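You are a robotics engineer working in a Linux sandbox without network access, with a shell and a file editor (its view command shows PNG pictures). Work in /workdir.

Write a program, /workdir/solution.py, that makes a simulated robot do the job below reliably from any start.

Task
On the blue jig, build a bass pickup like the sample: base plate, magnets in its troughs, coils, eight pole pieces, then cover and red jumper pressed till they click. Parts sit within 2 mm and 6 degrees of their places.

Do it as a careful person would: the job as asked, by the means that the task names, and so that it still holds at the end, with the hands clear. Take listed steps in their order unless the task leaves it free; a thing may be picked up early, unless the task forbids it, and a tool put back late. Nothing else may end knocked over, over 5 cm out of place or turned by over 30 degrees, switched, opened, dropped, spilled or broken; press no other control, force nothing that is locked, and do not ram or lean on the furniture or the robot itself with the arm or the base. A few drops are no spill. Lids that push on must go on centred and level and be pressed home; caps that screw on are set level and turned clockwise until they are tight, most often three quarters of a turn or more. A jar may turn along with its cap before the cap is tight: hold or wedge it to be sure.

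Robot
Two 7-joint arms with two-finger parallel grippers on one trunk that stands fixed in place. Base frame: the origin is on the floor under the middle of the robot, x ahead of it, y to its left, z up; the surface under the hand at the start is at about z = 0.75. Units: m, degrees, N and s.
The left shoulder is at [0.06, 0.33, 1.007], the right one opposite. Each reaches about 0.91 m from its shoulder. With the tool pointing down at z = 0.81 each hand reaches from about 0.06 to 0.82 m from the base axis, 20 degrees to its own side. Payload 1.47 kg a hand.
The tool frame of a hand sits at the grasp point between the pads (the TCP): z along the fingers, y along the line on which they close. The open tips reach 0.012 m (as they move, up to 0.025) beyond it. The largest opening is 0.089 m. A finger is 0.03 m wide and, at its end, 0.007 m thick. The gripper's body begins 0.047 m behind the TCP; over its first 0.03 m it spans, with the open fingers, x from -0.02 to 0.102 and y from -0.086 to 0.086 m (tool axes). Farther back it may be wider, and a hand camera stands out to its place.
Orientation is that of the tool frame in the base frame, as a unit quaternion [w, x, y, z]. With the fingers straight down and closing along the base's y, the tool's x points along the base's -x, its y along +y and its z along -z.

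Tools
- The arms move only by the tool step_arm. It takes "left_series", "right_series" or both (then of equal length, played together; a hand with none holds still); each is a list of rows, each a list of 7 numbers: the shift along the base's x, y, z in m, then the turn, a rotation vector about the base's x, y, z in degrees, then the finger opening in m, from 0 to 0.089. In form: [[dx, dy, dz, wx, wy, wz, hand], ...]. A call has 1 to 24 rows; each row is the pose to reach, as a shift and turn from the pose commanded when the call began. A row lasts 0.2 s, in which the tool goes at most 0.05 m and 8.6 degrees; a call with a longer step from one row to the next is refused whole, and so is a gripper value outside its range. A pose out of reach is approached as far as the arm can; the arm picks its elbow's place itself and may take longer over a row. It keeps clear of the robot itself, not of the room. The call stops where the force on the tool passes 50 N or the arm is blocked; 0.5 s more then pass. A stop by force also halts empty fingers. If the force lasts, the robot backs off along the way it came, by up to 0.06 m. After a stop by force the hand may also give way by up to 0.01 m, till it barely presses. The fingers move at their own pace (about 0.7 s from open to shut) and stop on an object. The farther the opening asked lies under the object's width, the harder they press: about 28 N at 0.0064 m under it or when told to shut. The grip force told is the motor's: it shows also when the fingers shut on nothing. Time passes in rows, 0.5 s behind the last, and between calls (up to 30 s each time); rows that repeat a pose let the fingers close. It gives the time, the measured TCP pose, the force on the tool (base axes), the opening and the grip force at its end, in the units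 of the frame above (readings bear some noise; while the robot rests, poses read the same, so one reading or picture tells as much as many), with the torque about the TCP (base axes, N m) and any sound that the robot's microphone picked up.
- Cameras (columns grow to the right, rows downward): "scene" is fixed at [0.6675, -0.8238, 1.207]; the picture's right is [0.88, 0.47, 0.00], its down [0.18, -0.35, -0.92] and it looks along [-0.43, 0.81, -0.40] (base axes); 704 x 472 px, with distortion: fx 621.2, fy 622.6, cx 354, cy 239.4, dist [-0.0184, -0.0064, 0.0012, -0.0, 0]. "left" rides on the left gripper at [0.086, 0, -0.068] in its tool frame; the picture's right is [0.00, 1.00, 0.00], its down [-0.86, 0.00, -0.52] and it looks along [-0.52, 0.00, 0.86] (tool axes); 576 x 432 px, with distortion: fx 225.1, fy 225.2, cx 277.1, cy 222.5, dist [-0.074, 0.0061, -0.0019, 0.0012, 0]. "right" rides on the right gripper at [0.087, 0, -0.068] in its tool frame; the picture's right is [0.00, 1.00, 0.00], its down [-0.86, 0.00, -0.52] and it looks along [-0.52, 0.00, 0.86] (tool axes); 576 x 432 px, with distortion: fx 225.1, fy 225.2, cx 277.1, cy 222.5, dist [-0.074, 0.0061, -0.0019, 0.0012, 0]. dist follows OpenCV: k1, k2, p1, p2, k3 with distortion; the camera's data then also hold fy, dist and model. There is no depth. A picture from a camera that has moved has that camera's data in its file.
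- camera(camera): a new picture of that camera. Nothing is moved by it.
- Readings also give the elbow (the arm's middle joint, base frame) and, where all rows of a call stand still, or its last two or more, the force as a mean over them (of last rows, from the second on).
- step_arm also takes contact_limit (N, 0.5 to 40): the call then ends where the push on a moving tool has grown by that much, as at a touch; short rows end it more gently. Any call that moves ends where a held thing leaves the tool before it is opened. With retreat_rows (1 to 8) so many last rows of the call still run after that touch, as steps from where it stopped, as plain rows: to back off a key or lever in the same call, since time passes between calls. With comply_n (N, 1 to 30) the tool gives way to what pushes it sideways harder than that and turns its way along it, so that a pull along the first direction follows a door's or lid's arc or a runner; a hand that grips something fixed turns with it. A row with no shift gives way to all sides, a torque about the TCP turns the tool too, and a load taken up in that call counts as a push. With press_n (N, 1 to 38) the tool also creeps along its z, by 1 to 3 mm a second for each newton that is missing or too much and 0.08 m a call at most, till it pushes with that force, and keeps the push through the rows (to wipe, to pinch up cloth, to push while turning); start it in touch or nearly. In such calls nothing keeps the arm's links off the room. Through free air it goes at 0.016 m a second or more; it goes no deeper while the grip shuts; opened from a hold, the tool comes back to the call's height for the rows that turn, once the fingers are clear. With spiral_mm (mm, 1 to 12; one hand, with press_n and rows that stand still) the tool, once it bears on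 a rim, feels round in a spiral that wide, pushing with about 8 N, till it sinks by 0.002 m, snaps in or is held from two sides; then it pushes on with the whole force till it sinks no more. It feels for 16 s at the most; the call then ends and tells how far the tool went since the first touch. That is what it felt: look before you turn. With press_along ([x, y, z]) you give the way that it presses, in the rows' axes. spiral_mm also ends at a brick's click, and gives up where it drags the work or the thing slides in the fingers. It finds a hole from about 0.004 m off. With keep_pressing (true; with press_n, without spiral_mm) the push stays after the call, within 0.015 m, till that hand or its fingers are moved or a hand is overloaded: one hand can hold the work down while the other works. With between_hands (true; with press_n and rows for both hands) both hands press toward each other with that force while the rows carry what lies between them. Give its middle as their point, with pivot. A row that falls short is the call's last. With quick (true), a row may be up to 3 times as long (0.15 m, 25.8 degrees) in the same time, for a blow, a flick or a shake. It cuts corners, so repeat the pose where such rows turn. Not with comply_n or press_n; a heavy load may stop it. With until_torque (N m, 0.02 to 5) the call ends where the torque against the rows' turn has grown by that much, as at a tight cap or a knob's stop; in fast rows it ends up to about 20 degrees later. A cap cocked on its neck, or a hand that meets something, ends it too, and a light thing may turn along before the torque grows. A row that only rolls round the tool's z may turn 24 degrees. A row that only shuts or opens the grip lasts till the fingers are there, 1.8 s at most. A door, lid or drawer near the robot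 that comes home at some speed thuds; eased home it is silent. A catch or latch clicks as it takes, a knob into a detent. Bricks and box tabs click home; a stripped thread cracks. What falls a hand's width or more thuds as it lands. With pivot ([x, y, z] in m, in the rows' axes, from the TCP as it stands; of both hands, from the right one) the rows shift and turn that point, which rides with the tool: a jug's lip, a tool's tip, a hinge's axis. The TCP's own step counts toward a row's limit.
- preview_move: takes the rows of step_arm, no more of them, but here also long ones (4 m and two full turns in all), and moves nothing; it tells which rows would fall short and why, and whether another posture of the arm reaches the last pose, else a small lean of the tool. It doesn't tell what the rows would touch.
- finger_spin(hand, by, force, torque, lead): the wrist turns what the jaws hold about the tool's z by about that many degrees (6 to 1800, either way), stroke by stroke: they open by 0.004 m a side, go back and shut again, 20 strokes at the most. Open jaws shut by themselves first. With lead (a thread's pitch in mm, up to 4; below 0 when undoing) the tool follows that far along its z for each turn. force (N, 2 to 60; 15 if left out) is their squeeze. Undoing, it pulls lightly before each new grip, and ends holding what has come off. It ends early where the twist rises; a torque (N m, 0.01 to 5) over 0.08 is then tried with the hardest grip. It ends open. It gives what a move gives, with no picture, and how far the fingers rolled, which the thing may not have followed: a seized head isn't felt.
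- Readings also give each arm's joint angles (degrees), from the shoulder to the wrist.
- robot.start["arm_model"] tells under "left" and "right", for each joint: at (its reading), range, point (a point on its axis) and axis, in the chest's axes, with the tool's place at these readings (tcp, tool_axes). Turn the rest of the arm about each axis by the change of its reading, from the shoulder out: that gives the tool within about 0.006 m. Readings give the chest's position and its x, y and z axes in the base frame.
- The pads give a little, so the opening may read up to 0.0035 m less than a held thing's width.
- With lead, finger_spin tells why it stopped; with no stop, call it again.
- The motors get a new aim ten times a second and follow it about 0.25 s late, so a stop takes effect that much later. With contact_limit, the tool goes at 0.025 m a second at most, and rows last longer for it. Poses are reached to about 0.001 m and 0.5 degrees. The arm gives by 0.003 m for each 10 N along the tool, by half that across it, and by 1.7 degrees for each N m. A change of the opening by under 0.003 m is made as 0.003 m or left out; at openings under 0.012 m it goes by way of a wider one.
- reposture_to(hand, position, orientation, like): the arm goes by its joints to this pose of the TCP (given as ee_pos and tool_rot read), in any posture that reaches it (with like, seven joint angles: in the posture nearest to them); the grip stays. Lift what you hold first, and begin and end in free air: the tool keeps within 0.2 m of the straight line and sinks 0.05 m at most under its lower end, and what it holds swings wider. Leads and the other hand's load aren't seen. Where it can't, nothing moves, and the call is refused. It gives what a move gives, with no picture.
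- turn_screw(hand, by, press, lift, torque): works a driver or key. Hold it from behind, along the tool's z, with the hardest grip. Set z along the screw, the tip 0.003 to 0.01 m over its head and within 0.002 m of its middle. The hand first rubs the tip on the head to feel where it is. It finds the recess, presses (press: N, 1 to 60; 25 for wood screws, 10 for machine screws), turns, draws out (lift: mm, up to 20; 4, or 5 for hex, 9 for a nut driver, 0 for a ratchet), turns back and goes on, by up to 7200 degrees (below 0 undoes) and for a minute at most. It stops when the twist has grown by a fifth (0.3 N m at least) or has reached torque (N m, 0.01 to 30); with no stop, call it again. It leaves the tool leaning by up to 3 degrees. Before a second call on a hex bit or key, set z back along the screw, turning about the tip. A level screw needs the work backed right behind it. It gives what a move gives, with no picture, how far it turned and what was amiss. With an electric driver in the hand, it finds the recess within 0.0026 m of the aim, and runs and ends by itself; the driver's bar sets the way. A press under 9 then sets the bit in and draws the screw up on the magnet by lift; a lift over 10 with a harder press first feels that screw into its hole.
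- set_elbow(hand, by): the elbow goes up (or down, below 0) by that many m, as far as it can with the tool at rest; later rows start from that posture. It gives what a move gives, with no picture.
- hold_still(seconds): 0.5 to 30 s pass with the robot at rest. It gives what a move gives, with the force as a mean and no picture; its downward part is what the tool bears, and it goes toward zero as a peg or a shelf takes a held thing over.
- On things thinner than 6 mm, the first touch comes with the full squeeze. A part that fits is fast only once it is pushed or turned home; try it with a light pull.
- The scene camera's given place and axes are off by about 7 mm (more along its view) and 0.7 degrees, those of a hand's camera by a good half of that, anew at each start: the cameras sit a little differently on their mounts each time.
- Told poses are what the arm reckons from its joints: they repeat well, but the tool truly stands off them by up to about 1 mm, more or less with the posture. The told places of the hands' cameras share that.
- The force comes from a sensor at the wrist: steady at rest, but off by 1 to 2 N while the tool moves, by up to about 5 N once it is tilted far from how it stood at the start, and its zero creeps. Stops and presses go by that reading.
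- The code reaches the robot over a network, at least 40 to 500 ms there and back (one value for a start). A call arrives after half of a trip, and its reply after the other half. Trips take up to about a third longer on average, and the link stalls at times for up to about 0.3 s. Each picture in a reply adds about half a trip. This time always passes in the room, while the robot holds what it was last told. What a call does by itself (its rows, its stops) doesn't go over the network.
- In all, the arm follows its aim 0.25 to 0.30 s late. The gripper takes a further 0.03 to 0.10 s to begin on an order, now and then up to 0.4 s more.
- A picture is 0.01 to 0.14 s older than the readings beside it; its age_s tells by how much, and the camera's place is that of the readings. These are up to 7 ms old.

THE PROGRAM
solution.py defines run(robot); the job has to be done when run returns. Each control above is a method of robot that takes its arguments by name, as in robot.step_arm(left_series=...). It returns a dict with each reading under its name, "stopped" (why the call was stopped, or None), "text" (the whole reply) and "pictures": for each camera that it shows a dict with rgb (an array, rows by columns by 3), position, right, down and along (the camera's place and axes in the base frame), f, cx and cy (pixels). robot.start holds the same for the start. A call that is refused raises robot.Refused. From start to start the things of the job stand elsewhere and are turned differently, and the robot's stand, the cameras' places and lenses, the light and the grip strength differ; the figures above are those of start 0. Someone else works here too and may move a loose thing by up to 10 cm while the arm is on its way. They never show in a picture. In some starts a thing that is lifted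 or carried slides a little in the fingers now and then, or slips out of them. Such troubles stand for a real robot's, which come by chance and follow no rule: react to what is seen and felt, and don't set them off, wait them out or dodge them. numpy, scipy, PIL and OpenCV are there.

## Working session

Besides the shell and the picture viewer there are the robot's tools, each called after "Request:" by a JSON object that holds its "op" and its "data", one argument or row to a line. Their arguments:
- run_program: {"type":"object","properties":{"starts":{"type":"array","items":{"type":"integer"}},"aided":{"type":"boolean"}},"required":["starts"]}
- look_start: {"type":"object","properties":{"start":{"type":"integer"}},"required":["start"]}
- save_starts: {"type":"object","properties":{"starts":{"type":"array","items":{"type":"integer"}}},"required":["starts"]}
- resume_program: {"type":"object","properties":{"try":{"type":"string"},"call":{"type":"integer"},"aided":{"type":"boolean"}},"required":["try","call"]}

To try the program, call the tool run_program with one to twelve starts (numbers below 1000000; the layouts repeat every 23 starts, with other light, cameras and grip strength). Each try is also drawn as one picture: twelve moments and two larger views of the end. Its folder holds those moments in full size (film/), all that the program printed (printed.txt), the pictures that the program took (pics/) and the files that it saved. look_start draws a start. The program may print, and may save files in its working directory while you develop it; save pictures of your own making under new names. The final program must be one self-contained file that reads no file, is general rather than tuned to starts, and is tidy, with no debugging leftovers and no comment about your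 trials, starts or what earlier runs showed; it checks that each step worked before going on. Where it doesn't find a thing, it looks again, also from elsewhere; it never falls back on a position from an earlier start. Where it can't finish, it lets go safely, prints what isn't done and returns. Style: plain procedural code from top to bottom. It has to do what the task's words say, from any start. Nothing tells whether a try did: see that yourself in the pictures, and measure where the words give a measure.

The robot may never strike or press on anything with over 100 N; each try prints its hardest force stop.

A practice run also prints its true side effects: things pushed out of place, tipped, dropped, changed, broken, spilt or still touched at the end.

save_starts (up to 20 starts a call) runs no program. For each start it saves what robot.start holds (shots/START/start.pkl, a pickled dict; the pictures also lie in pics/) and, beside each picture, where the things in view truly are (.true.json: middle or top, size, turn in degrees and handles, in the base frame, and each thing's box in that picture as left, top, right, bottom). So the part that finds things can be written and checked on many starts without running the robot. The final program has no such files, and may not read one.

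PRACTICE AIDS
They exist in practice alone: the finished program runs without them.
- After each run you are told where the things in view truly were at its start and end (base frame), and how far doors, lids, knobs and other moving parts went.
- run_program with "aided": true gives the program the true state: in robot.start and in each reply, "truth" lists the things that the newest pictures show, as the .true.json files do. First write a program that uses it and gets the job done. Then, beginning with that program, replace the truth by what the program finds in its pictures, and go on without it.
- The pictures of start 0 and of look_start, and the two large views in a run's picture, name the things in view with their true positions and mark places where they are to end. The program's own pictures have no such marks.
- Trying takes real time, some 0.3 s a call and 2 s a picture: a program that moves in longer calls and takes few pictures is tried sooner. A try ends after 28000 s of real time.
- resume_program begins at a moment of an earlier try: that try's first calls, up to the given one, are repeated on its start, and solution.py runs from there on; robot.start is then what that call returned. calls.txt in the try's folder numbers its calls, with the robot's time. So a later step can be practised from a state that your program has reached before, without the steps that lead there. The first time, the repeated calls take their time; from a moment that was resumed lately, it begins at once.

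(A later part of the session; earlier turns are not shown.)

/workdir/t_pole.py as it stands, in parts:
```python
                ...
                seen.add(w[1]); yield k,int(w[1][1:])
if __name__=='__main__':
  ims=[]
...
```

Request:
{"op": "run_program", "data": {
  "starts": [200,201,202,203,204,205,206,207,208,209,210,211]
}}

```text
start 200: the program ran to its end; ended at 1229 s after 607 calls; force stops 0; side effects: none; picture: runs/033_start200/film.png
truly, at the start (base frame, m): base plate middle [0.764, 0.271, 0.763], turned -29.0 degrees; magnet bar middle [0.733, 0.132, 0.764], turned -148.0 degrees; wound coil middle [0.865, 0.15, 0.756], turned 19.0 degrees; magnet bar middle [0.705, 0.171, 0.764], turned -143.0 degrees; wound coil middle [0.814, 0.235, 0.756], turned -130.0 degrees; pole piece middle [0.652, -0.093, 0.759], turned 130.0 degrees; pole piece middle [0.484, -0.139, 0.759], turned 79.0 degrees; pole piece middle [0.395, -0.037, 0.755], turned -131.0 degrees; pole piece middle [0.499, 0.044, 0.759], turned 59.0 degrees; pole piece middle [0.3, -0.123, 0.759], turned 128.0 degrees; pole piece middle [0.54, 0.056, 0.759], turned 163.0 degrees; pole piece middle [0.622, -0.132, 0.759], turned 69.0 degrees; pole piece middle [0.351, -0.174, 0.759], turned -18.0 degrees; pickup cover middle [0.525, -0.203, 0.759], turned -143.0 degrees; red jumper middle [0.581, 0.047, 0.756], turned -3.0 degrees; pole rack middle [0.421, -0.091, 0.754], turned -130.0 degrees
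truly, at the end (base frame, m): base plate middle [0.615, -0.042, 0.772], turned -135.0 degrees; pole piece middle [0.6, -0.041, 0.782], turned -149.0 degrees; pole piece middle [0.629, -0.043, 0.782], turned -148.0 degrees; pole piece middle [0.615, -0.056, 0.782], turned 25.0 degrees; pole piece middle [0.627, -0.014, 0.782], turned -79.0 degrees; pole piece middle [0.614, -0.028, 0.782], turned -110.0 degrees; pole piece middle [0.602, -0.07, 0.782], turned 32.0 degrees; pole piece middle [0.587, -0.054, 0.782], turned -146.0 degrees; pole piece middle [0.642, -0.03, 0.782], turned 123.0 degrees; pickup cover middle [0.615, -0.042, 0.78], turned -135.0 degrees; red jumper middle [0.583, -0.092, 0.779], turned -92.0 degrees; mounted sample middle [0.403, -0.276, 0.767], turned -135.0 degrees; microfibre cloth middle [0.591, -0.381, 0.753], its own corners [[0.575, -0.206, 0.753], [0.421, -0.389, 0.754], [0.604, -0.546, 0.753], [0.758, -0.364, 0.753]], 100% lying open
The pickup is built.

start 201: the program ran to its end; ended at 1471 s after 687 calls; force stops 0; side effects: none; picture: runs/033_start201/film.png
truly, at the start (base frame, m): base plate middle [0.862, 0.191, 0.763], turned -122.0 degrees; magnet bar middle [0.719, 0.084, 0.764], turned -145.0 degrees; wound coil middle [0.791, 0.278, 0.756], turned -116.0 degrees; magnet bar middle [0.689, 0.122, 0.764], turned -140.0 degrees; wound coil middle [0.808, 0.167, 0.756], turned -102.0 degrees; pole piece middle [0.556, -0.071, 0.759], turned -13.0 degrees; pole piece middle [0.712, -0.268, 0.759], turned -41.0 degrees; pole piece middle [0.619, 0.008, 0.759], turned 81.0 degrees; pole piece middle [0.541, 0.045, 0.759], turned -129.0 degrees; pole piece middle [0.613, 0.088, 0.759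], turned 78.0 degrees; pole piece middle [0.35, -0.173, 0.759], turned -21.0 degrees; pole piece middle [0.336, -0.22, 0.759], turned 33.0 degrees; pole piece middle [0.433, -0.054, 0.759], turned -173.0 degrees; pickup cover middle [0.556, -0.217, 0.759], turned -120.0 degrees; red jumper middle [0.586, -0.017, 0.756], turned 141.0 degrees; pole rack middle [0.446, -0.134, 0.754], turned -135.0 degrees
truly, at the end (base frame, m): base plate middle [0.651, -0.077, 0.772], turned -135.0 degrees; wound coil middle [0.658, -0.084, 0.779], turned -135.0 degrees; wound coil middle [0.643, -0.069, 0.779], turned -135.0 degrees; pole piece middle [0.678, -0.064, 0.782], turned 125.0 degrees; pole piece middle [0.651, -0.091, 0.782], turned 102.0 degrees; pole piece middle [0.636, -0.075, 0.782], turned -79.0 degrees; pole piece middle [0.663, -0.049, 0.782], turned -26.0 degrees; pole piece middle [0.665, -0.078, 0.782], turned -169.0 degrees; pole piece middle [0.638, -0.104, 0.782], turned 120.0 degrees; pole piece middle [0.623, -0.089, 0.782], turned 171.0 degrees; pole piece middle [0.649, -0.062, 0.782], turned -56.0 degrees; pickup cover middle [0.651, -0.077, 0.78], turned -135.0 degrees; red jumper middle [0.62, -0.126, 0.779], turned 139.0 degrees; mounted sample middle [0.438, -0.311, 0.767], turned -135.0 degrees; microfibre cloth middle [0.626, -0.416, 0.753], its own corners [[0.61, -0.242, 0.753], [0.456, -0.424, 0.754], [0.64, -0.582, 0.753], [0.793, -0.399, 0.753]], 100% lying open
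The pickup is built.

start 202: the program ran to its end; ended at 1169 s after 662 calls; force stops 0; side effects: none; picture: runs/033_start202/film.png
truly, at the start (base frame, m): base plate middle [0.636, 0.31, 0.756], turned 112.0 degrees; magnet bar middle [0.601, 0.021, 0.764], turned -105.0 degrees; wound coil middle [0.672, 0.17, 0.756], turned 165.0 degrees; magnet bar middle [0.554, 0.031, 0.764], turned -100.0 degrees; wound coil middle [0.55, 0.144, 0.756], turned 98.0 degrees; pole piece middle [0.795, -0.066, 0.759], turned -172.0 degrees; pole piece middle [0.592, -0.122, 0.759], turned -131.0 degrees; pole piece middle [0.535, -0.119, 0.759], turned -42.0 degrees; pole piece middle [0.745, -0.276, 0.759], turned -17.0 degrees; pole piece middle [0.578, -0.228, 0.759], turned -83.0 degrees; pole piece middle [0.524, -0.487, 0.759], turned -45.0 degrees; pole piece middle [0.497, -0.424, 0.759], turned 3.0 degrees; pole piece middle [0.736, -0.138, 0.759], turned 131.0 degrees; pickup cover middle [0.673, -0.321, 0.759], turned -80.0 degrees; red jumper middle [0.563, -0.46, 0.756], turned -53.0 degrees; pole rack middle [0.56, -0.33, 0.754], turned -90.0 degrees
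truly, at the end (base frame, m): base plate middle [0.664, -0.146, 0.772], turned -91.0 degrees; wound coil middle [0.653, -0.146, 0.779], turned -91.0 degrees; pole piece middle [0.652, -0.175, 0.782], turned 78.0 degrees; pole piece middle [0.653, -0.137, 0.782], turned 135.0 degrees; pole piece middle [0.675, -0.137, 0.782], turned -134.0 degrees; pole piece middle [0.653, -0.156, 0.782], turned 126.0 degrees; pole piece middle [0.674, -0.156, 0.782], turned -170.0 degrees; pole piece middle [0.675, -0.118, 0.782], turned -147.0 degrees; pole piece middle [0.674, -0.175, 0.782], turned -82.0 degrees; pole piece middle [0.653, -0.118, 0.782], turned 31.0 degrees; pickup cover middle [0.664, -0.146, 0.78], turned 90.0 degrees; red jumper middle [0.676, -0.203, 0.779], turned -153.0 degrees; pole rack middle [0.56, -0.33, 0.754], turned -90.0 degrees; mounted sample middle [0.68, -0.46, 0.767], turned -90.0 degrees
The pickup is built.

start 203: the program ran to its end; ended at 1067 s after 557 calls; force stops 0; side effects: none; picture: runs/033_start203/film.png
truly, at the start (base frame, m): base plate middle [0.506, 0.045, 0.756], turned 46.0 degrees; magnet bar middle [0.712, 0.117, 0.764], turned -135.0 degrees; wound coil middle [0.895, 0.238, 0.756], turned 163.0 degrees; magnet bar middle [0.676, 0.149, 0.764], turned -130.0 degrees; wound coil middle [0.753, 0.247, 0.756], turned -179.0 degrees; pole piece middle [0.56, -0.003, 0.759], turned -149.0 degrees; pole piece middle [0.661, 0.08, 0.759], turned -117.0 degrees; pole piece middle [0.508, -0.026, 0.759], turned 147.0 degrees; pole piece middle [0.596, 0.09, 0.759], turned 109.0 degrees; pole piece middle [0.275, -0.146, 0.759], turned -128.0 degrees; pole piece middle [0.637, -0.215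, 0.759], turned 104.0 degrees; pole piece middle [0.707, -0.184, 0.759], turned 44.0 degrees; pole piece middle [0.352, -0.071, 0.759], turned -51.0 degrees; pickup cover middle [0.496, -0.172, 0.759], turned -71.0 degrees; red jumper middle [0.567, -0.146, 0.756], turned 102.0 degrees; mounted sample middle [0.403, -0.276, 0.767], turned -135.0 degrees
truly, at the end (base frame, m): base plate middle [0.615, -0.042, 0.772], turned -135.0 degrees; wound coil middle [0.624, -0.049, 0.779], turned 45.0 degrees; wound coil middle [0.608, -0.034, 0.779], turned 45.0 degrees; pole piece middle [0.617, -0.056, 0.782], turned -42.0 degrees; pole piece middle [0.614, -0.027, 0.782], turned 101.0 degrees; pole piece middle [0.63, -0.043, 0.782], turned -100.0 degrees; pole piece middle [0.587, -0.054, 0.782], turned -29.0 degrees; pole piece middle [0.601, -0.041, 0.782], turned -10.0 degrees; pole piece middle [0.644, -0.03, 0.782], turned -102.0 degrees; pole piece middle [0.604, -0.07, 0.782], turned -168.0 degrees; pole piece middle [0.628, -0.014, 0.782], turned 71.0 degrees; pickup cover middle [0.615, -0.042, 0.78], turned 45.0 degrees; red jumper middle [0.584, -0.091, 0.779], turned 163.0 degrees; mounted sample middle [0.403, -0.276, 0.767], turned -135.0 degrees; microfibre cloth middle [0.591, -0.381, 0.753], its own corners [[0.575, -0.206, 0.753], [0.421, -0.389, 0.754], [0.604, -0.546, 0.753], [0.758, -0.364, 0.753]], 100% lying open
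The pickup is built.

start 204: the program ran to its end; ended at 1540 s after 747 calls; force stops 0; side effects: none; picture: runs/033_start204/film.png
truly, at the start (base frame, m): base plate middle [0.578, 0.312, 0.756], turned -37.0 degrees; magnet bar middle [0.579, 0.03, 0.764], turned -90.0 degrees; wound coil middle [0.7, 0.286, 0.756], turned -63.0 degrees; magnet bar middle [0.531, 0.027, 0.764], turned -85.0 degrees; wound coil middle [0.637, 0.137, 0.756], turned 153.0 degrees; pole piece middle [0.493, -0.355, 0.759], turned -44.0 degrees; pole piece middle [0.596, -0.224, 0.759], turned -62.0 degrees; pole piece middle [0.756, -0.252, 0.759], turned -109.0 degrees; pole piece middle [0.551, -0.232, 0.759], turned 116.0 degrees; pole piece middle [0.71, -0.326, 0.759], turned 12.0 degrees; pole piece middle [0.57, -0.164, 0.759], turned 66.0 degrees; pole piece middle [0.624, -0.318, 0.759], turned -121.0 degrees; pole piece middle [0.509, -0.223, 0.759], turned 53.0 degrees; pickup cover middle [0.544, -0.086, 0.759], turned 162.0 degrees; red jumper middle [0.721, 0.064, 0.756], turned 3.0 degrees; parts rest middle [0.589, 0.031, 0.756], turned -87.0 degrees
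truly, at the end (base frame, m): base plate middle [0.666, -0.146, 0.772], turned -90.0 degrees; pole piece middle [0.655, -0.174, 0.782], turned -175.0 degrees; pole piece middle [0.677, -0.136, 0.782], turned -147.0 degrees; pole piece middle [0.677, -0.155, 0.782], turned 167.0 degrees; pole piece middle [0.655, -0.117, 0.782], turned 30.0 degrees; pole piece middle [0.677, -0.117, 0.782], turned -78.0 degrees; pole piece middle [0.655, -0.155, 0.782], turned -34.0 degrees; pole piece middle [0.655, -0.136, 0.782], turned 146.0 degrees; pole piece middle [0.677, -0.174, 0.782], turned -33.0 degrees; pickup cover middle [0.666, -0.146, 0.78], turned 90.0 degrees; red jumper middle [0.679, -0.203, 0.779], turned 89.0 degrees; pole rack middle [0.56, -0.33, 0.754], turned -90.0 degrees; mounted sample middle [0.68, -0.46, 0.767], turned -90.0 degrees
The pickup is built.

start 205: the program ran to its end; ended at 1361 s after 688 calls; force stops 0; side effects: none; picture: runs/033_start205/film.png
truly, at the start (base frame, m): base plate middle [0.7, 0.365, 0.763], turned -127.0 degrees; magnet bar middle [0.656, 0.061, 0.764], turned -90.0 degrees; wound coil middle [0.776, 0.372, 0.756], turned -55.0 degrees; magnet bar middle [0.608, 0.059, 0.764], turned -85.0 degrees; wound coil middle [0.607, 0.237, 0.756], turned -24.0 degrees; pole piece middle [0.792, -0.009, 0.759], turned 41.0 degrees; pole piece middle [0.708, -0.203, 0.759], turned 103.0 degrees; pole piece middle [0.788, -0.059, 0.759], turned 100.0 degrees; pole piece middle [0.59, -0.07, 0.759], turned -75.0 degrees; pole piece middle [0.55, -0.254, 0.759], turned -56.0 degrees; pole piece middle [0.6, -0.418, 0.759], turned 45.0 degrees; pole piece middle [0.598, -0.37, 0.759], turned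 122.0 degrees; pole piece middle [0.624, -0.045, 0.759], turned 108.0 degrees; pickup cover middle [0.741, -0.275, 0.759], turned -163.0 degrees; red jumper middle [0.567, -0.182, 0.756], turned 164.0 degrees; pole rack middle [0.61, -0.28, 0.754], turned -90.0 degrees
truly, at the end (base frame, m): base plate middle [0.715, -0.096, 0.772], turned -90.0 degrees; wound coil middle [0.704, -0.096, 0.779], turned -90.0 degrees; wound coil middle [0.726, -0.096, 0.779], turned 90.0 degrees; pole piece middle [0.704, -0.125, 0.782], turned -59.0 degrees; pole piece middle [0.726, -0.068, 0.782], turned 10.0 degrees; pole piece middle [0.726, -0.106, 0.782], turned -15.0 degrees; pole piece middle [0.726, -0.087, 0.782], turned -172.0 degrees; pole piece middle [0.704, -0.068, 0.782], turned -147.0 degrees; pole piece middle [0.726, -0.125, 0.782], turned -44.0 degrees; pole piece middle [0.704, -0.087, 0.782], turned -50.0 degrees; pole piece middle [0.704, -0.106, 0.782], turned 12.0 degrees; pickup cover middle [0.715, -0.096, 0.78], turned 90.0 degrees; red jumper middle [0.728, -0.153, 0.779], turned 14.0 degrees; pole rack middle [0.61, -0.28, 0.754], turned -90.0 degrees
The pickup is built.

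start 206: the program ran to its end; ended at 1527 s after 877 calls; force stops 0; side effects: none; picture: runs/033_start206/film.png
truly, at the start (base frame, m): base plate middle [0.928, 0.269, 0.756], turned 67.0 degrees; magnet bar middle [0.716, 0.179, 0.764], turned -134.0 degrees; wound coil middle [0.88, 0.166, 0.756], turned -147.0 degrees; magnet bar middle [0.68, 0.21, 0.764], turned -129.0 degrees; wound coil middle [0.794, 0.221, 0.756], turned -40.0 degrees; pole piece middle [0.572, 0.046, 0.759], turned -11.0 degrees; pole piece middle [0.539, -0.017, 0.759], turned 56.0 degrees; pole piece middle [0.671, -0.088, 0.759], turned -125.0 degrees; pole piece middle [0.331, -0.216, 0.759], turned -160.0 degrees; pole piece middle [0.67, -0.18, 0.759], turned -18.0 degrees; pole piece middle [0.518, 0.025, 0.759], turned 13.0 degrees; pole piece middle [0.722, -0.044, 0.759], turned 48.0 degrees; pole piece middle [0.507, -0.029, 0.759], turned 88.0 degrees; pickup cover middle [0.546, -0.133, 0.759], turned -138.0 degrees; red jumper middle [0.602, 0.155, 0.756], turned 115.0 degrees; mounted sample middle [0.438, -0.24, 0.767], turned -135.0 degrees
truly, at the end (base frame, m): base plate middle [0.652, -0.007, 0.772], turned -135.0 degrees; pole piece middle [0.653, -0.022, 0.782], turned -146.0 degrees; pole piece middle [0.639, -0.035, 0.782], turned 177.0 degrees; pole piece middle [0.664, 0.021, 0.782], turned 11.0 degrees; pole piece middle [0.666, -0.008, 0.782], turned -156.0 degrees; pole piece middle [0.68, 0.005, 0.782], turned 124.0 degrees; pole piece middle [0.651, 0.008, 0.782], turned -126.0 degrees; pole piece middle [0.638, -0.006, 0.782], turned 124.0 degrees; pole piece middle [0.624, -0.019, 0.782], turned -91.0 degrees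; pickup cover middle [0.652, -0.007, 0.78], turned -135.0 degrees; red jumper middle [0.62, -0.056, 0.779], turned -75.0 degrees; mounted sample middle [0.438, -0.24, 0.767], turned -135.0 degrees; microfibre cloth middle [0.626, -0.345, 0.753], its own corners [[0.61, -0.171, 0.753], [0.456, -0.354, 0.754], [0.64, -0.511, 0.753], [0.793, -0.328, 0.753]], 100% lying open
Not done: red jumper.

start 207: the program ran to its end; ended at 1466 s after 789 calls; force stops 0; side effects: none; picture: runs/033_start207/film.png
truly, at the start (base frame, m): base plate middle [0.387, 0.413, 0.756], turned 81.0 degrees; magnet bar middle [0.432, 0.135, 0.764], turned -92.0 degrees; wound coil middle [0.527, 0.298, 0.756], turned -78.0 degrees; magnet bar middle [0.384, 0.134, 0.764], turned -87.0 degrees; wound coil middle [0.425, 0.241, 0.756], turned -176.0 degrees; pole piece middle [0.305, -0.096, 0.759], turned 104.0 degrees; pole piece middle [0.361, -0.374, 0.759], turned -117.0 degrees; pole piece middle [0.391, 0.06, 0.759], turned -154.0 degrees; pole piece middle [0.652, -0.154, 0.759], turned -129.0 degrees; pole piece middle [0.39, -0.129, 0.759], turned 106.0 degrees; pole piece middle [0.539, -0.091, 0.759], turned 91.0 degrees; pole piece middle [0.356, 0.063, 0.759], turned -21.0 degrees; pole piece middle [0.543, -0.037, 0.759], turned 125.0 degrees; pickup cover middle [0.46, -0.204, 0.759], turned -112.0 degrees; red jumper middle [0.312, 0.076, 0.756], turned 75.0 degrees; pole rack middle [0.36, -0.23, 0.754], turned -90.0 degrees
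truly, at the end (base frame, m): base plate middle [0.466, -0.046, 0.772], turned -90.0 degrees; pole piece middle [0.477, -0.073, 0.782], turned 12.0 degrees; pole piece middle [0.476, -0.036, 0.782], turned 102.0 degrees; pole piece middle [0.455, -0.055, 0.782], turned 124.0 degrees; pole piece middle [0.476, -0.017, 0.782], turned 65.0 degrees; pole piece middle [0.477, -0.055, 0.782], turned -78.0 degrees; pole piece middle [0.455, -0.074, 0.782], turned -78.0 degrees; pole piece middle [0.455, -0.017, 0.782], turned -101.0 degrees; pole piece middle [0.455, -0.036, 0.782], turned -56.0 degrees; pickup cover middle [0.466, -0.046, 0.78], turned 90.0 degrees; red jumper middle [0.479, -0.103, 0.779], turned -3.0 degrees; mounted sample middle [0.48, -0.36, 0.767], turned -90.0 degrees; guitar pick middle [0.618, 0.505, 0.752], turned -110.0 degrees; pick tray middle [0.62, 0.47, 0.759], turned -90.0 degrees; guitar pick middle [0.618, 0.471, 0.753], turned -85.0 degrees; pole rack middle [0.36, -0.23, 0.754], turned -90.0 degrees
The pickup is built.

start 208: the program ran to its end; ended at 1205 s after 625 calls; force stops 0; side effects: none; picture: runs/033_start208/film.png
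truly, at the start (base frame, m): base plate middle [0.815, 0.139, 0.768], turned 130.0 degrees; magnet bar middle [0.717, 0.111, 0.764], turned -135.0 degrees; wound coil middle [0.816, 0.161, 0.756], turned -138.0 degrees; magnet bar middle [0.681, 0.143, 0.764], turned -130.0 degrees; wound coil middle [0.74, 0.26, 0.756], turned -17.0 degrees; pole piece middle [0.754, -0.033, 0.759], turned -177.0 degrees; pole piece middle [0.567, -0.194, 0.759], turned 175.0 degrees; pole piece middle [0.62, 0.117, 0.759], turned -68.0 degrees; pole piece middle [0.329, -0.225, 0.759], turned 107.0 degrees; pole piece middle [0.33, -0.095, 0.759], turned 147.0 degrees; pole piece middle [0.638, -0.117, 0.759], turned 21.0 degrees; pole piece middle [0.337, -0.146, 0.759], turned 63.0 degrees; pole piece middle [0.256, -0.167, 0.759], turned 56.0 degrees; pickup cover middle [0.5, -0.164, 0.759], turned -119.0 degrees; red jumper middle [0.509, 0.037, 0.756], turned 55.0 degrees; mounted sample middle [0.403, -0.276, 0.767], turned -135.0 degrees
truly, at the end (base frame, m): base plate middle [0.615, -0.043, 0.772], turned -135.0 degrees; pole piece middle [0.587, -0.056, 0.782], turned -145.0 degrees; pole piece middle [0.614, -0.029, 0.782], turned -79.0 degrees; pole piece middle [0.616, -0.057, 0.782], turned 156.0 degrees; pole piece middle [0.643, -0.03, 0.782], turned -124.0 degrees; pole piece middle [0.602, -0.07, 0.782], turned -101.0 degrees; pole piece middle [0.601, -0.042, 0.782], turned 152.0 degrees; pole piece middle [0.629, -0.044, 0.782], turned 56.0 degrees; pole piece middle [0.627, -0.015, 0.782], turned -80.0 degrees; pickup cover middle [0.615, -0.043, 0.78], turned -135.0 degrees; red jumper middle [0.584, -0.092, 0.779], turned -89.0 degrees; mounted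 sample middle [0.403, -0.276, 0.767], turned -135.0 degrees; microfibre cloth middle [0.591, -0.381, 0.753], its own corners [[0.575, -0.206, 0.753], [0.421, -0.389, 0.754], [0.604, -0.546, 0.753], [0.758, -0.364, 0.753]], 100% lying open
The pickup is built.

start 209: the program ran to its end; ended at 1214 s after 699 calls; force stops 0; side effects: none; picture: runs/033_start209/film.png
truly, at the start (base frame, m): base plate middle [0.549, 0.79, 0.756], turned -81.0 degrees; magnet bar middle [0.479, 0.636, 0.764], turned -92.0 degrees; wound coil middle [0.424, 0.737, 0.756], turned 122.0 degrees; magnet bar middle [0.431, 0.635, 0.764], turned -87.0 degrees; wound coil middle [0.558, 0.894, 0.756], turned 1.0 degrees; pole piece middle [0.586, 0.342, 0.759], turned -61.0 degrees; pole piece middle [0.434, 0.46, 0.759], turned -162.0 degrees; pole piece middle [0.515, 0.57, 0.759], turned -1.0 degrees; pole piece middle [0.449, 0.374, 0.759], turned 114.0 degrees; pole piece middle [0.395, 0.096, 0.759], turned -75.0 degrees; pole piece middle [0.416, 0.562, 0.759], turned -156.0 degrees; pole piece middle [0.514, 0.333, 0.759], turned 39.0 degrees; pole piece middle [0.354, 0.153, 0.759], turned -113.0 degrees; pickup cover middle [0.384, 0.409, 0.759], turned 93.0 degrees; red jumper middle [0.455, 0.569, 0.756], turned 37.0 degrees; mounted sample middle [0.53, 0.14, 0.767], turned -90.0 degrees
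truly, at the end (base frame, m): base plate middle [0.516, 0.455, 0.772], turned -90.0 degrees; pickup cover middle [0.516, 0.455, 0.78], turned -90.0 degrees; red jumper middle [0.529, 0.398, 0.779], turned -91.0 degrees; parts rest middle [0.489, 0.637, 0.756], turned -89.0 degrees; blue jig middle [0.515, 0.455, 0.762], turned -90.0 degrees; pole rack middle [0.41, 0.27, 0.754], turned -90.0 degrees; marker pen middle [0.635, 0.44, 0.759], turned -99.0 degrees; cross screwdriver middle [0.645, 0.72, 0.765], turned -97.0 degrees; felt oiling block middle [0.712, 0.48, 0.763], turned 18.0 degrees
truly, parts that move: largest hex key turns from 0 (shut) to 180 (open) degrees: -0 at the start, -0 to -0 on the way, -0 at the end
Not done: red jumper.

start 210: the program ran to its end; ended at 1202 s after 648 calls; force stops 0; side effects: none; picture: runs/033_start210/film.png
truly, at the start (base frame, m): base plate middle [0.844, 0.199, 0.766], turned 170.0 degrees; magnet bar middle [0.726, 0.115, 0.764], turned -135.0 degrees; wound coil middle [0.612, 0.064, 0.756], turned 177.0 degrees; magnet bar middle [0.691, 0.147, 0.764], turned -130.0 degrees; wound coil middle [0.829, 0.162, 0.756], turned -161.0 degrees; pole piece middle [0.696, 0.039, 0.759], turned 86.0 degrees; pole piece middle [0.631, -0.004, 0.759], turned 131.0 degrees; pole piece middle [0.448, -0.042, 0.759], turned 21.0 degrees; pole piece middle [0.33, -0.245, 0.759], turned 168.0 degrees; pole piece middle [0.588, -0.02, 0.759], turned 76.0 degrees; pole piece middle [0.577, -0.049, 0.759], turned -16.0 degrees; pole piece middle [0.526, -0.062, 0.759], turned -43.0 degrees; pole piece middle [0.691, -0.138, 0.759], turned 0.0 degrees; pickup cover middle [0.542, -0.209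, 0.759], turned -110.0 degrees; red jumper middle [0.639, -0.221, 0.756], turned 151.0 degrees; pole rack middle [0.445, -0.134, 0.754], turned -135.0 degrees
truly, at the end (base frame, m): base plate middle [0.65, -0.078, 0.772], turned -135.0 degrees; wound coil middle [0.658, -0.085, 0.779], turned -135.0 degrees; wound coil middle [0.642, -0.07, 0.779], turned 45.0 degrees; pole piece middle [0.638, -0.105, 0.782], turned 121.0 degrees; pole piece middle [0.636, -0.076, 0.782], turned -119.0 degrees; pole piece middle [0.649, -0.063, 0.782], turned 147.0 degrees; pole piece middle [0.664, -0.078, 0.782], turned -57.0 degrees; pole piece middle [0.651, -0.092, 0.782], turned -146.0 degrees; pole piece middle [0.678, -0.065, 0.782], turned 122.0 degrees; pole piece middle [0.662, -0.049, 0.782], turned 97.0 degrees; pole piece middle [0.622, -0.09, 0.782], turned 144.0 degrees; pickup cover middle [0.65, -0.078, 0.78], turned -135.0 degrees; red jumper middle [0.619, -0.127, 0.779], turned 25.0 degrees; mounted sample middle [0.438, -0.311, 0.767], turned -135.0 degrees; microfibre cloth middle [0.626, -0.416, 0.753], its own corners [[0.61, -0.242, 0.753], [0.456, -0.424, 0.754], [0.64, -0.582, 0.753], [0.793, -0.399, 0.753]], 100% lying open
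The pickup is built.

start 211: the program ran to its end; ended at 1144 s after 648 calls; force stops 0; side effects: none; picture: runs/033_start211/film.png
truly, at the start (base frame, m): base plate middle [0.839, 0.385, 0.764], turned -75.0 degrees; magnet bar middle [0.734, 0.267, 0.764], turned -146.0 degrees; wound coil middle [0.911, 0.255, 0.756], turned 25.0 degrees; magnet bar middle [0.705, 0.305, 0.764], turned -141.0 degrees; wound coil middle [0.835, 0.313, 0.756], turned -141.0 degrees; pole piece middle [0.595, 0.097, 0.759], turned 45.0 degrees; pole piece middle [0.476, -0.06, 0.759], turned -82.0 degrees; pole piece middle [0.603, 0.155, 0.759], turned -128.0 degrees; pole piece middle [0.661, 0.172, 0.759], turned 127.0 degrees; pole piece middle [0.554, 0.16, 0.759], turned 78.0 degrees; pole piece middle [0.554, 0.088, 0.759], turned -91.0 degrees; pole piece middle [0.54, 0.198, 0.759], turned -120.0 degrees; pole piece middle [0.529, 0.0, 0.759], turned 103.0 degrees; pickup cover middle [0.552, -0.073, 0.759], turned -153.0 degrees; red jumper middle [0.516, 0.17, 0.756], turned -56.0 degrees; mounted sample middle [0.438, -0.17, 0.767], turned -135.0 degrees
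truly, at the end (base frame, m): base plate middle [0.65, 0.063, 0.772], turned -135.0 degrees; pole piece middle [0.678, 0.075, 0.782], turned -44.0 degrees; pole piece middle [0.638, 0.035, 0.782], turned 34.0 degrees; pole piece middle [0.623, 0.05, 0.782], turned 101.0 degrees; pole piece middle [0.662, 0.091, 0.782], turned -56.0 degrees; pole piece middle [0.649, 0.077, 0.782], turned -56.0 degrees; pole piece middle [0.651, 0.048, 0.782], turned 134.0 degrees; pole piece middle [0.636, 0.063, 0.782], turned 134.0 degrees; pole piece middle [0.665, 0.062, 0.782], turned -3.0 degrees; pickup cover middle [0.65, 0.063, 0.78], turned 45.0 degrees; red jumper middle [0.619, 0.013, 0.779], turned 118.0 degrees; mounted sample middle [0.438, -0.17, 0.767], turned -135.0 degrees
The pickup is built.
```

```bash
cd /workdir && ls runs/033_start206 runs/033_start206/pics | tail -20; tail -75 runs/033_start209/calls.txt | cut -c1-150
```

```text
917_right.json
917_right.png
919_right.json
919_right.png
921_right.json
921_right.png
923_right.json
923_right.png
926_left.json
926_left.png
928_left.json
928_left.png
931_right.json
931_right.png
933_right.json
933_right.png
935_right.json
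935_right.png
937_right.json
937_right.png
625 1105.0 s camera
626 1107.3 s step_arm
627 1107.5 s camera
628 1109.3 s step_arm
629 1109.4 s camera
630 1111.9 s step_arm
631 1112.1 s camera
632 1114.0 s step_arm
633 1114.1 s camera
634 1119.5 s step_arm
635 1119.7 s camera
636 1121.5 s step_arm
637 1121.7 s camera
638 1126.4 s step_arm
639 1126.6 s camera
640 1128.8 s step_arm
641 1129.0 s camera
642 1131.2 s step_arm
643 1131.3 s camera
644 1133.3 s step_arm
645 1133.5 s camera
646 1135.7 s step_arm
647 1135.9 s camera
648 1138.1 s step_arm
649 1138.3 s camera
650 1140.3 s step_arm
651 1140.5 s camera
652 1142.7 s step_arm
653 1143.1 s camera
654 1145.3 s step_arm
655 1145.5 s camera
656 1147.5 s step_arm
657 1147.6 s camera
658 1149.8 s step_arm
659 1150.0 s camera
660 1152.2 s step_arm
661 1152.4 s camera
662 1154.4 s step_arm
663 1154.6 s camera
664 1156.8 s step_arm
665 1157.0 s camera
666 1159.2 s step_arm
667 1159.4 s camera
668 1161.4 s step_arm
669 1161.6 s camera
670 1163.6 s step_arm
671 1163.8 s camera
672 1166.0 s step_arm
673 1166.2 s camera
674 1168.2 s step_arm
675 1168.3 s camera
676 1170.4 s step_arm
677 1170.6 s camera
678 1172.6 s step_arm
679 1172.8 s camera
680 1174.8 s step_arm
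681 1175.0 s camera
682 1177.1 s step_arm
683 1177.3 s camera
684 1179.3 s step_arm
685 1179.5 s camera
686 1191.9 s step_arm
687 1192.1 s camera
688 1193.9 s step_arm
689 1194.1 s camera
690 1197.2 s step_arm
691 1197.4 s camera
692 1199.2 s step_arm
693 1199.4 s camera
694 1203.0 s step_arm
695 1203.1 s camera
696 1204.9 s step_arm
697 1205.1 s camera
698 1212.9 s step_arm
699 1214.2 s step_arm
```

View /workdir/runs/033_start209/film.png

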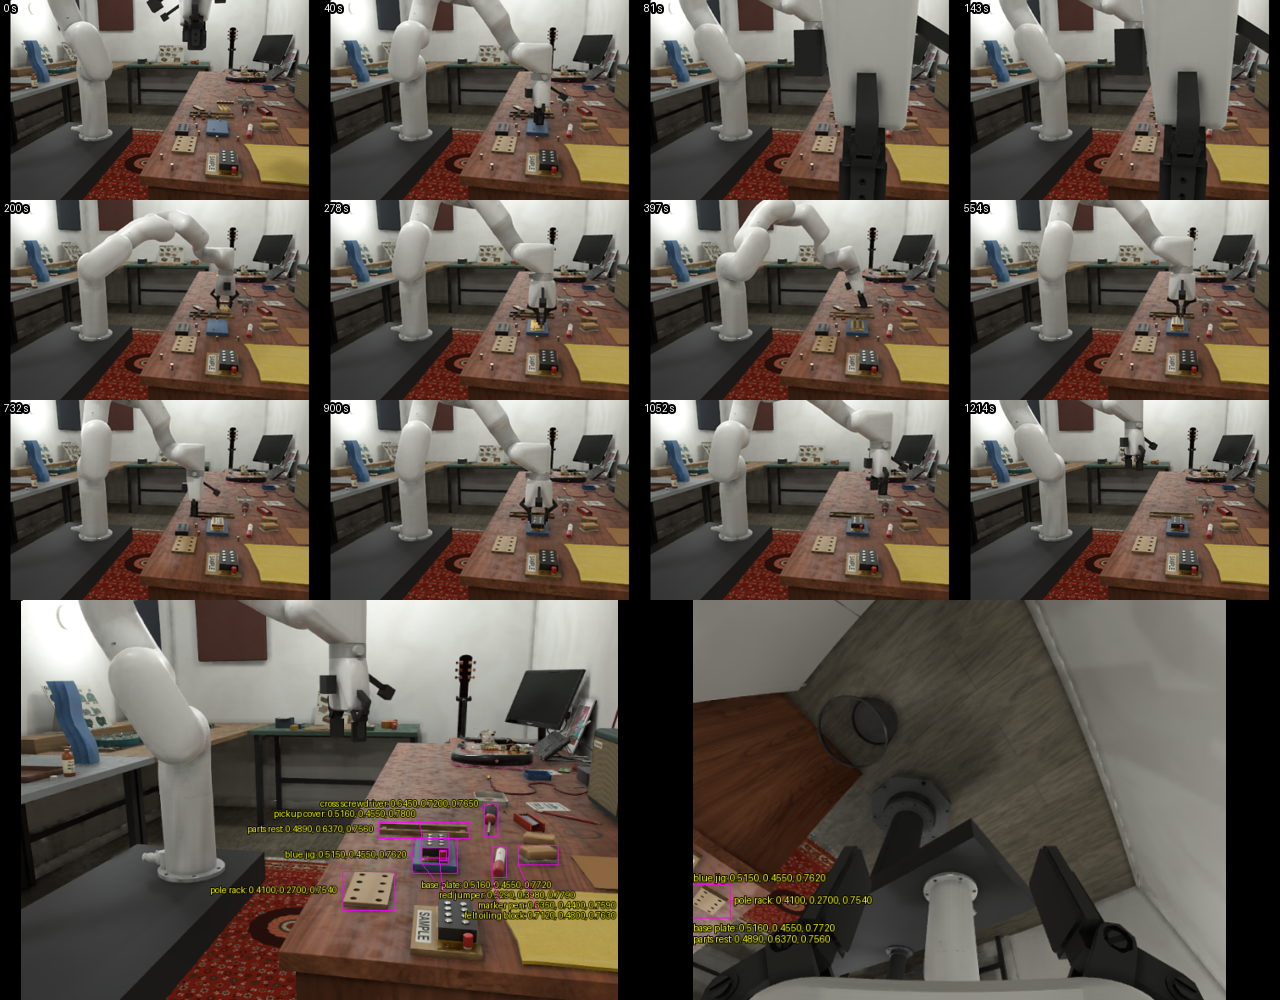

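```bash
cd /workdir && ls runs/033_start209 ; awk '$2>895 && $2<1060' runs/033_start209/calls.txt | awk '{printf "%s:%s:%s ", $1,$2,substr($4,1,1)}'; echo; ls runs/033_start209/pics | grep png | tr '\n' ' ' | tail -c 1500; cat runs/033_start209/pics/500_*.json 2>/dev/null | head -c 600
```

```text
calls.txt
film
film.png
pics
printed.txt
solution.py
494:897.5:s 495:900.3:s 496:903.0:s 497:904.9:s 498:906.5:s 499:907.4:s 500:911.5:s 501:911.7:c 502:913.5:s 503:913.7:c 504:917.9:s 505:918.1:c 506:919.9:s 507:920.0:c 508:922.3:s 509:922.5:c 510:929.0:s 511:929.1:c 512:930.4:s 513:933.2:s 514:934.8:s 515:936.1:s 516:941.3:s 517:942.5:s 518:944.8:s 519:946.3:s 520:947.8:s 521:949.0:s 522:951.3:s 523:951.5:c 524:953.3:s 525:953.4:c 526:956.6:s 527:956.8:c 528:958.0:s 529:961.0:s 530:962.7:s 531:964.0:s 532:968.9:s 533:969.1:c 534:970.5:s 535:971.7:s 536:973.1:s 537:978.6:s 538:980.2:s 539:980.4:c 540:981.8:s 541:982.9:s 542:984.5:s 543:990.0:s 544:992.7:s 545:995.5:s 546:998.2:s 547:1000.9:s 548:1002.9:s 549:1004.4:s 550:1005.3:s 551:1009.5:s 552:1009.6:c 553:1011.4:s 554:1011.6:c 555:1013.0:s 556:1013.2:c 557:1015.0:s 558:1015.2:c 559:1016.9:s 560:1017.0:c 561:1018.8:s 562:1019.0:c 563:1021.2:s 564:1021.4:c 565:1023.5:s 566:1023.6:c 567:1025.6:s 568:1025.8:c 569:1027.8:s 570:1028.0:c 571:1030.5:s 572:1030.7:c 573:1032.5:s 574:1032.7:c 575:1037.2:s 576:1037.4:c 577:1039.2:s 578:1039.4:c 579:1041.8:s 580:1042.0:c 581:1043.6:s 582:1044.9:s 583:1048.0:r 584:1050.0:s 585:1050.1:c 586:1052.2:s 587:1052.3:c 588:1054.3:s 589:1054.5:c 590:1057.3:s 591:1057.5:c 592:1059.3:s 593:1059.4:c 
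.png 421_left.png 423_left.png 431_left.png 440_left.png 442_left.png 444_left.png 446_left.png 453_left.png 459_left.png 461_left.png 463_left.png 465_left.png 471_left.png 479_left.png 481_left.png 483_left.png 485_left.png 491_left.png 498_left.png 500_left.png 502_left.png 504_left.png 510_left.png 517_left.png 519_left.png 521_left.png 523_left.png 526_left.png 528_left.png 530_left.png 532_left.png 539_left.png 554_left.png 556_left.png 558_left.png 560_left.png 562_left.png 564_left.png 577_left.png 579_left.png 581_left.png 587_left.png 593_left.png 607_left.png 609_left.png 611_left.png 613_left.png 615_left.png 617_left.png 619_left.png 621_left.png 623_left.png 625_left.png 627_left.png 629_left.png 631_left.png 633_left.png 635_left.png 640_left.png 643_left.png 645_left.png 647_left.png 649_left.png 651_left.png 653_left.png 655_left.png 657_left.png 659_left.png 661_left.png 663_left.png 665_left.png 667_left.png 669_left.png 671_left.png 673_left.png 675_left.png 677_left.png 679_left.png 681_left.png 683_left.png 686_left.png 688_left.png 690_left.png 692_left.png 694_left.png 696_left.png 698_left.png 700_left.png 702_left.png 704_left.png 706_left.png 708_left.png 710_left.png 712_left.png 714_left.png 716_left.png 718_left.png 720_left.png 722_left.png 724_left.png 726_left.png 728_left.png 730_left.png 733_left.png 735_left.png 737_left.png 739_left.png 741_left.png 743_left.png 745_left.png 747_left.png 749_left.png 751_left.png 753_left.png 755_left.png {"position": [0.5294, 0.4497, 0.9028], "right": [0.3263, -0.9452, 0.0005], "down": [-0.8083, -0.2788, 0.5186], "along": [-0.49, -0.1697, -0.855], "f": 225.1, "cx": 277.1, "cy": 222.5, "fy": 225.2, "dist": [-0.074, 0.0061, -0.0019, 0.0012, 0], "model": "radial", "age_s": 0.116}
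```

```bash
cd /workdir && cat > fpics.py <<'E'
"""fpics.py RUN_startN call call ... : the pictures of those camera calls of a final run (no dev log)"""
import sys, os, cv2, numpy as np, json
def pics(d):
    calls=[int(l.split()[0]) for l in open(d+'/calls.txt') if l.split()[-1]=='camera']
    names=sorted((n for n in os.listdir(d+'/pics') if n.endswith('.png') and not n.startswith('000')),key=lambda n:int(n.split('_')[0]))
    assert len(calls)==len(names),(len(calls),len(names))
    return dict(zip(calls,names))
if __name__=='__main__':
    d='runs/'+sys.argv[1]; P=pics(d); ims=[]
    for c in map(int,sys.argv[2:]):
        im=cv2.imread(d+'/pics/'+P[c])[130:400,130:430]; im=cv2.resize(im,None,fx=1.33,fy=1.33,interpolation=cv2.INTER_CUBIC)
        cv2.putText(im,str(c),(3,14),0,0.5,(255,255,255),1); ims.append(im)
    while len(ims)%4: ims.append(ims[0]*0)
    cv2.imwrite('v/a.png',np.vstack([np.hstack(ims[i:i+4]) for i in range(0,len(ims),4)]))
E
python3 fpics.py 033_start209 539 552 554 556; cp v/a.png v/b.png;  awk '$2>1130 && $2<1400' runs/033_start206/calls.txt | awk '{printf "%s:%d:%s ", $1,$2,substr($4,1,1)}'
```

```text
646:1132:s 647:1133:s 648:1133:c 649:1134:s 650:1137:s 651:1138:s 652:1139:s 653:1143:s 654:1144:s 655:1147:s 656:1148:s 657:1150:s 658:1151:s 659:1155:s 660:1155:c 661:1157:s 662:1157:c 663:1162:s 664:1162:c 665:1167:s 666:1169:s 667:1169:c 668:1175:s 669:1175:c 670:1176:s 671:1179:s 672:1180:s 673:1182:s 674:1186:s 675:1187:s 676:1189:s 677:1191:s 678:1192:s 679:1193:s 680:1196:s 681:1196:c 682:1198:s 683:1198:c 684:1201:s 685:1201:c 686:1202:s 687:1205:s 688:1206:s 689:1207:s 690:1213:s 691:1213:c 692:1214:s 693:1215:s 694:1216:s 695:1219:s 696:1221:s 697:1224:s 698:1227:s 699:1229:s 700:1231:s 701:1232:s 702:1233:s 703:1237:s 704:1237:c 705:1239:s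 706:1239:c 707:1240:s 708:1241:c 709:1242:s 710:1242:c 711:1247:s 712:1251:s 713:1252:c 714:1253:s 715:1253:c 716:1256:s 717:1256:c 718:1258:s 719:1258:c 720:1262:s 721:1266:s 722:1267:c 723:1268:s 724:1268:c 725:1273:s 726:1277:s 727:1277:c 728:1279:s 729:1279:c 730:1284:s 731:1284:c 732:1286:s 733:1286:c 734:1288:s 735:1288:c 736:1290:s 737:1290:c 738:1294:s 739:1300:s 740:1300:c 741:1301:s 742:1301:c 743:1304:s 744:1304:c 745:1306:s 746:1306:c 747:1312:s 748:1316:s 749:1316:c 750:1318:s 751:1318:c 752:1321:s 753:1321:c 754:1323:s 755:1323:c 756:1327:s 757:1331:s 758:1332:c 759:1333:s 760:1333:c 761:1338:s 762:1342:s 763:1342:c 764:1344:s 765:1344:c 766:1348:s 767:1348:c 768:1351:s 769:1351:c 770:1353:s 771:1353:c 772:1355:s 773:1355:c 774:1358:s 775:1358:c 776:1359:s 777:1359:c 778:1364:s 779:1369:s 780:1369:c 781:1371:s 782:1371:c 783:1373:s 784:1373:c 785:1375:s 786:1375:c 787:1377:s 788:1377:c 789:1378:s 790:1379:c 791:1380:s 792:1381:c 793:1382:s 794:1383:c 795:1393:s 796:1398:s 797:1398:c 798:1399:s 
```

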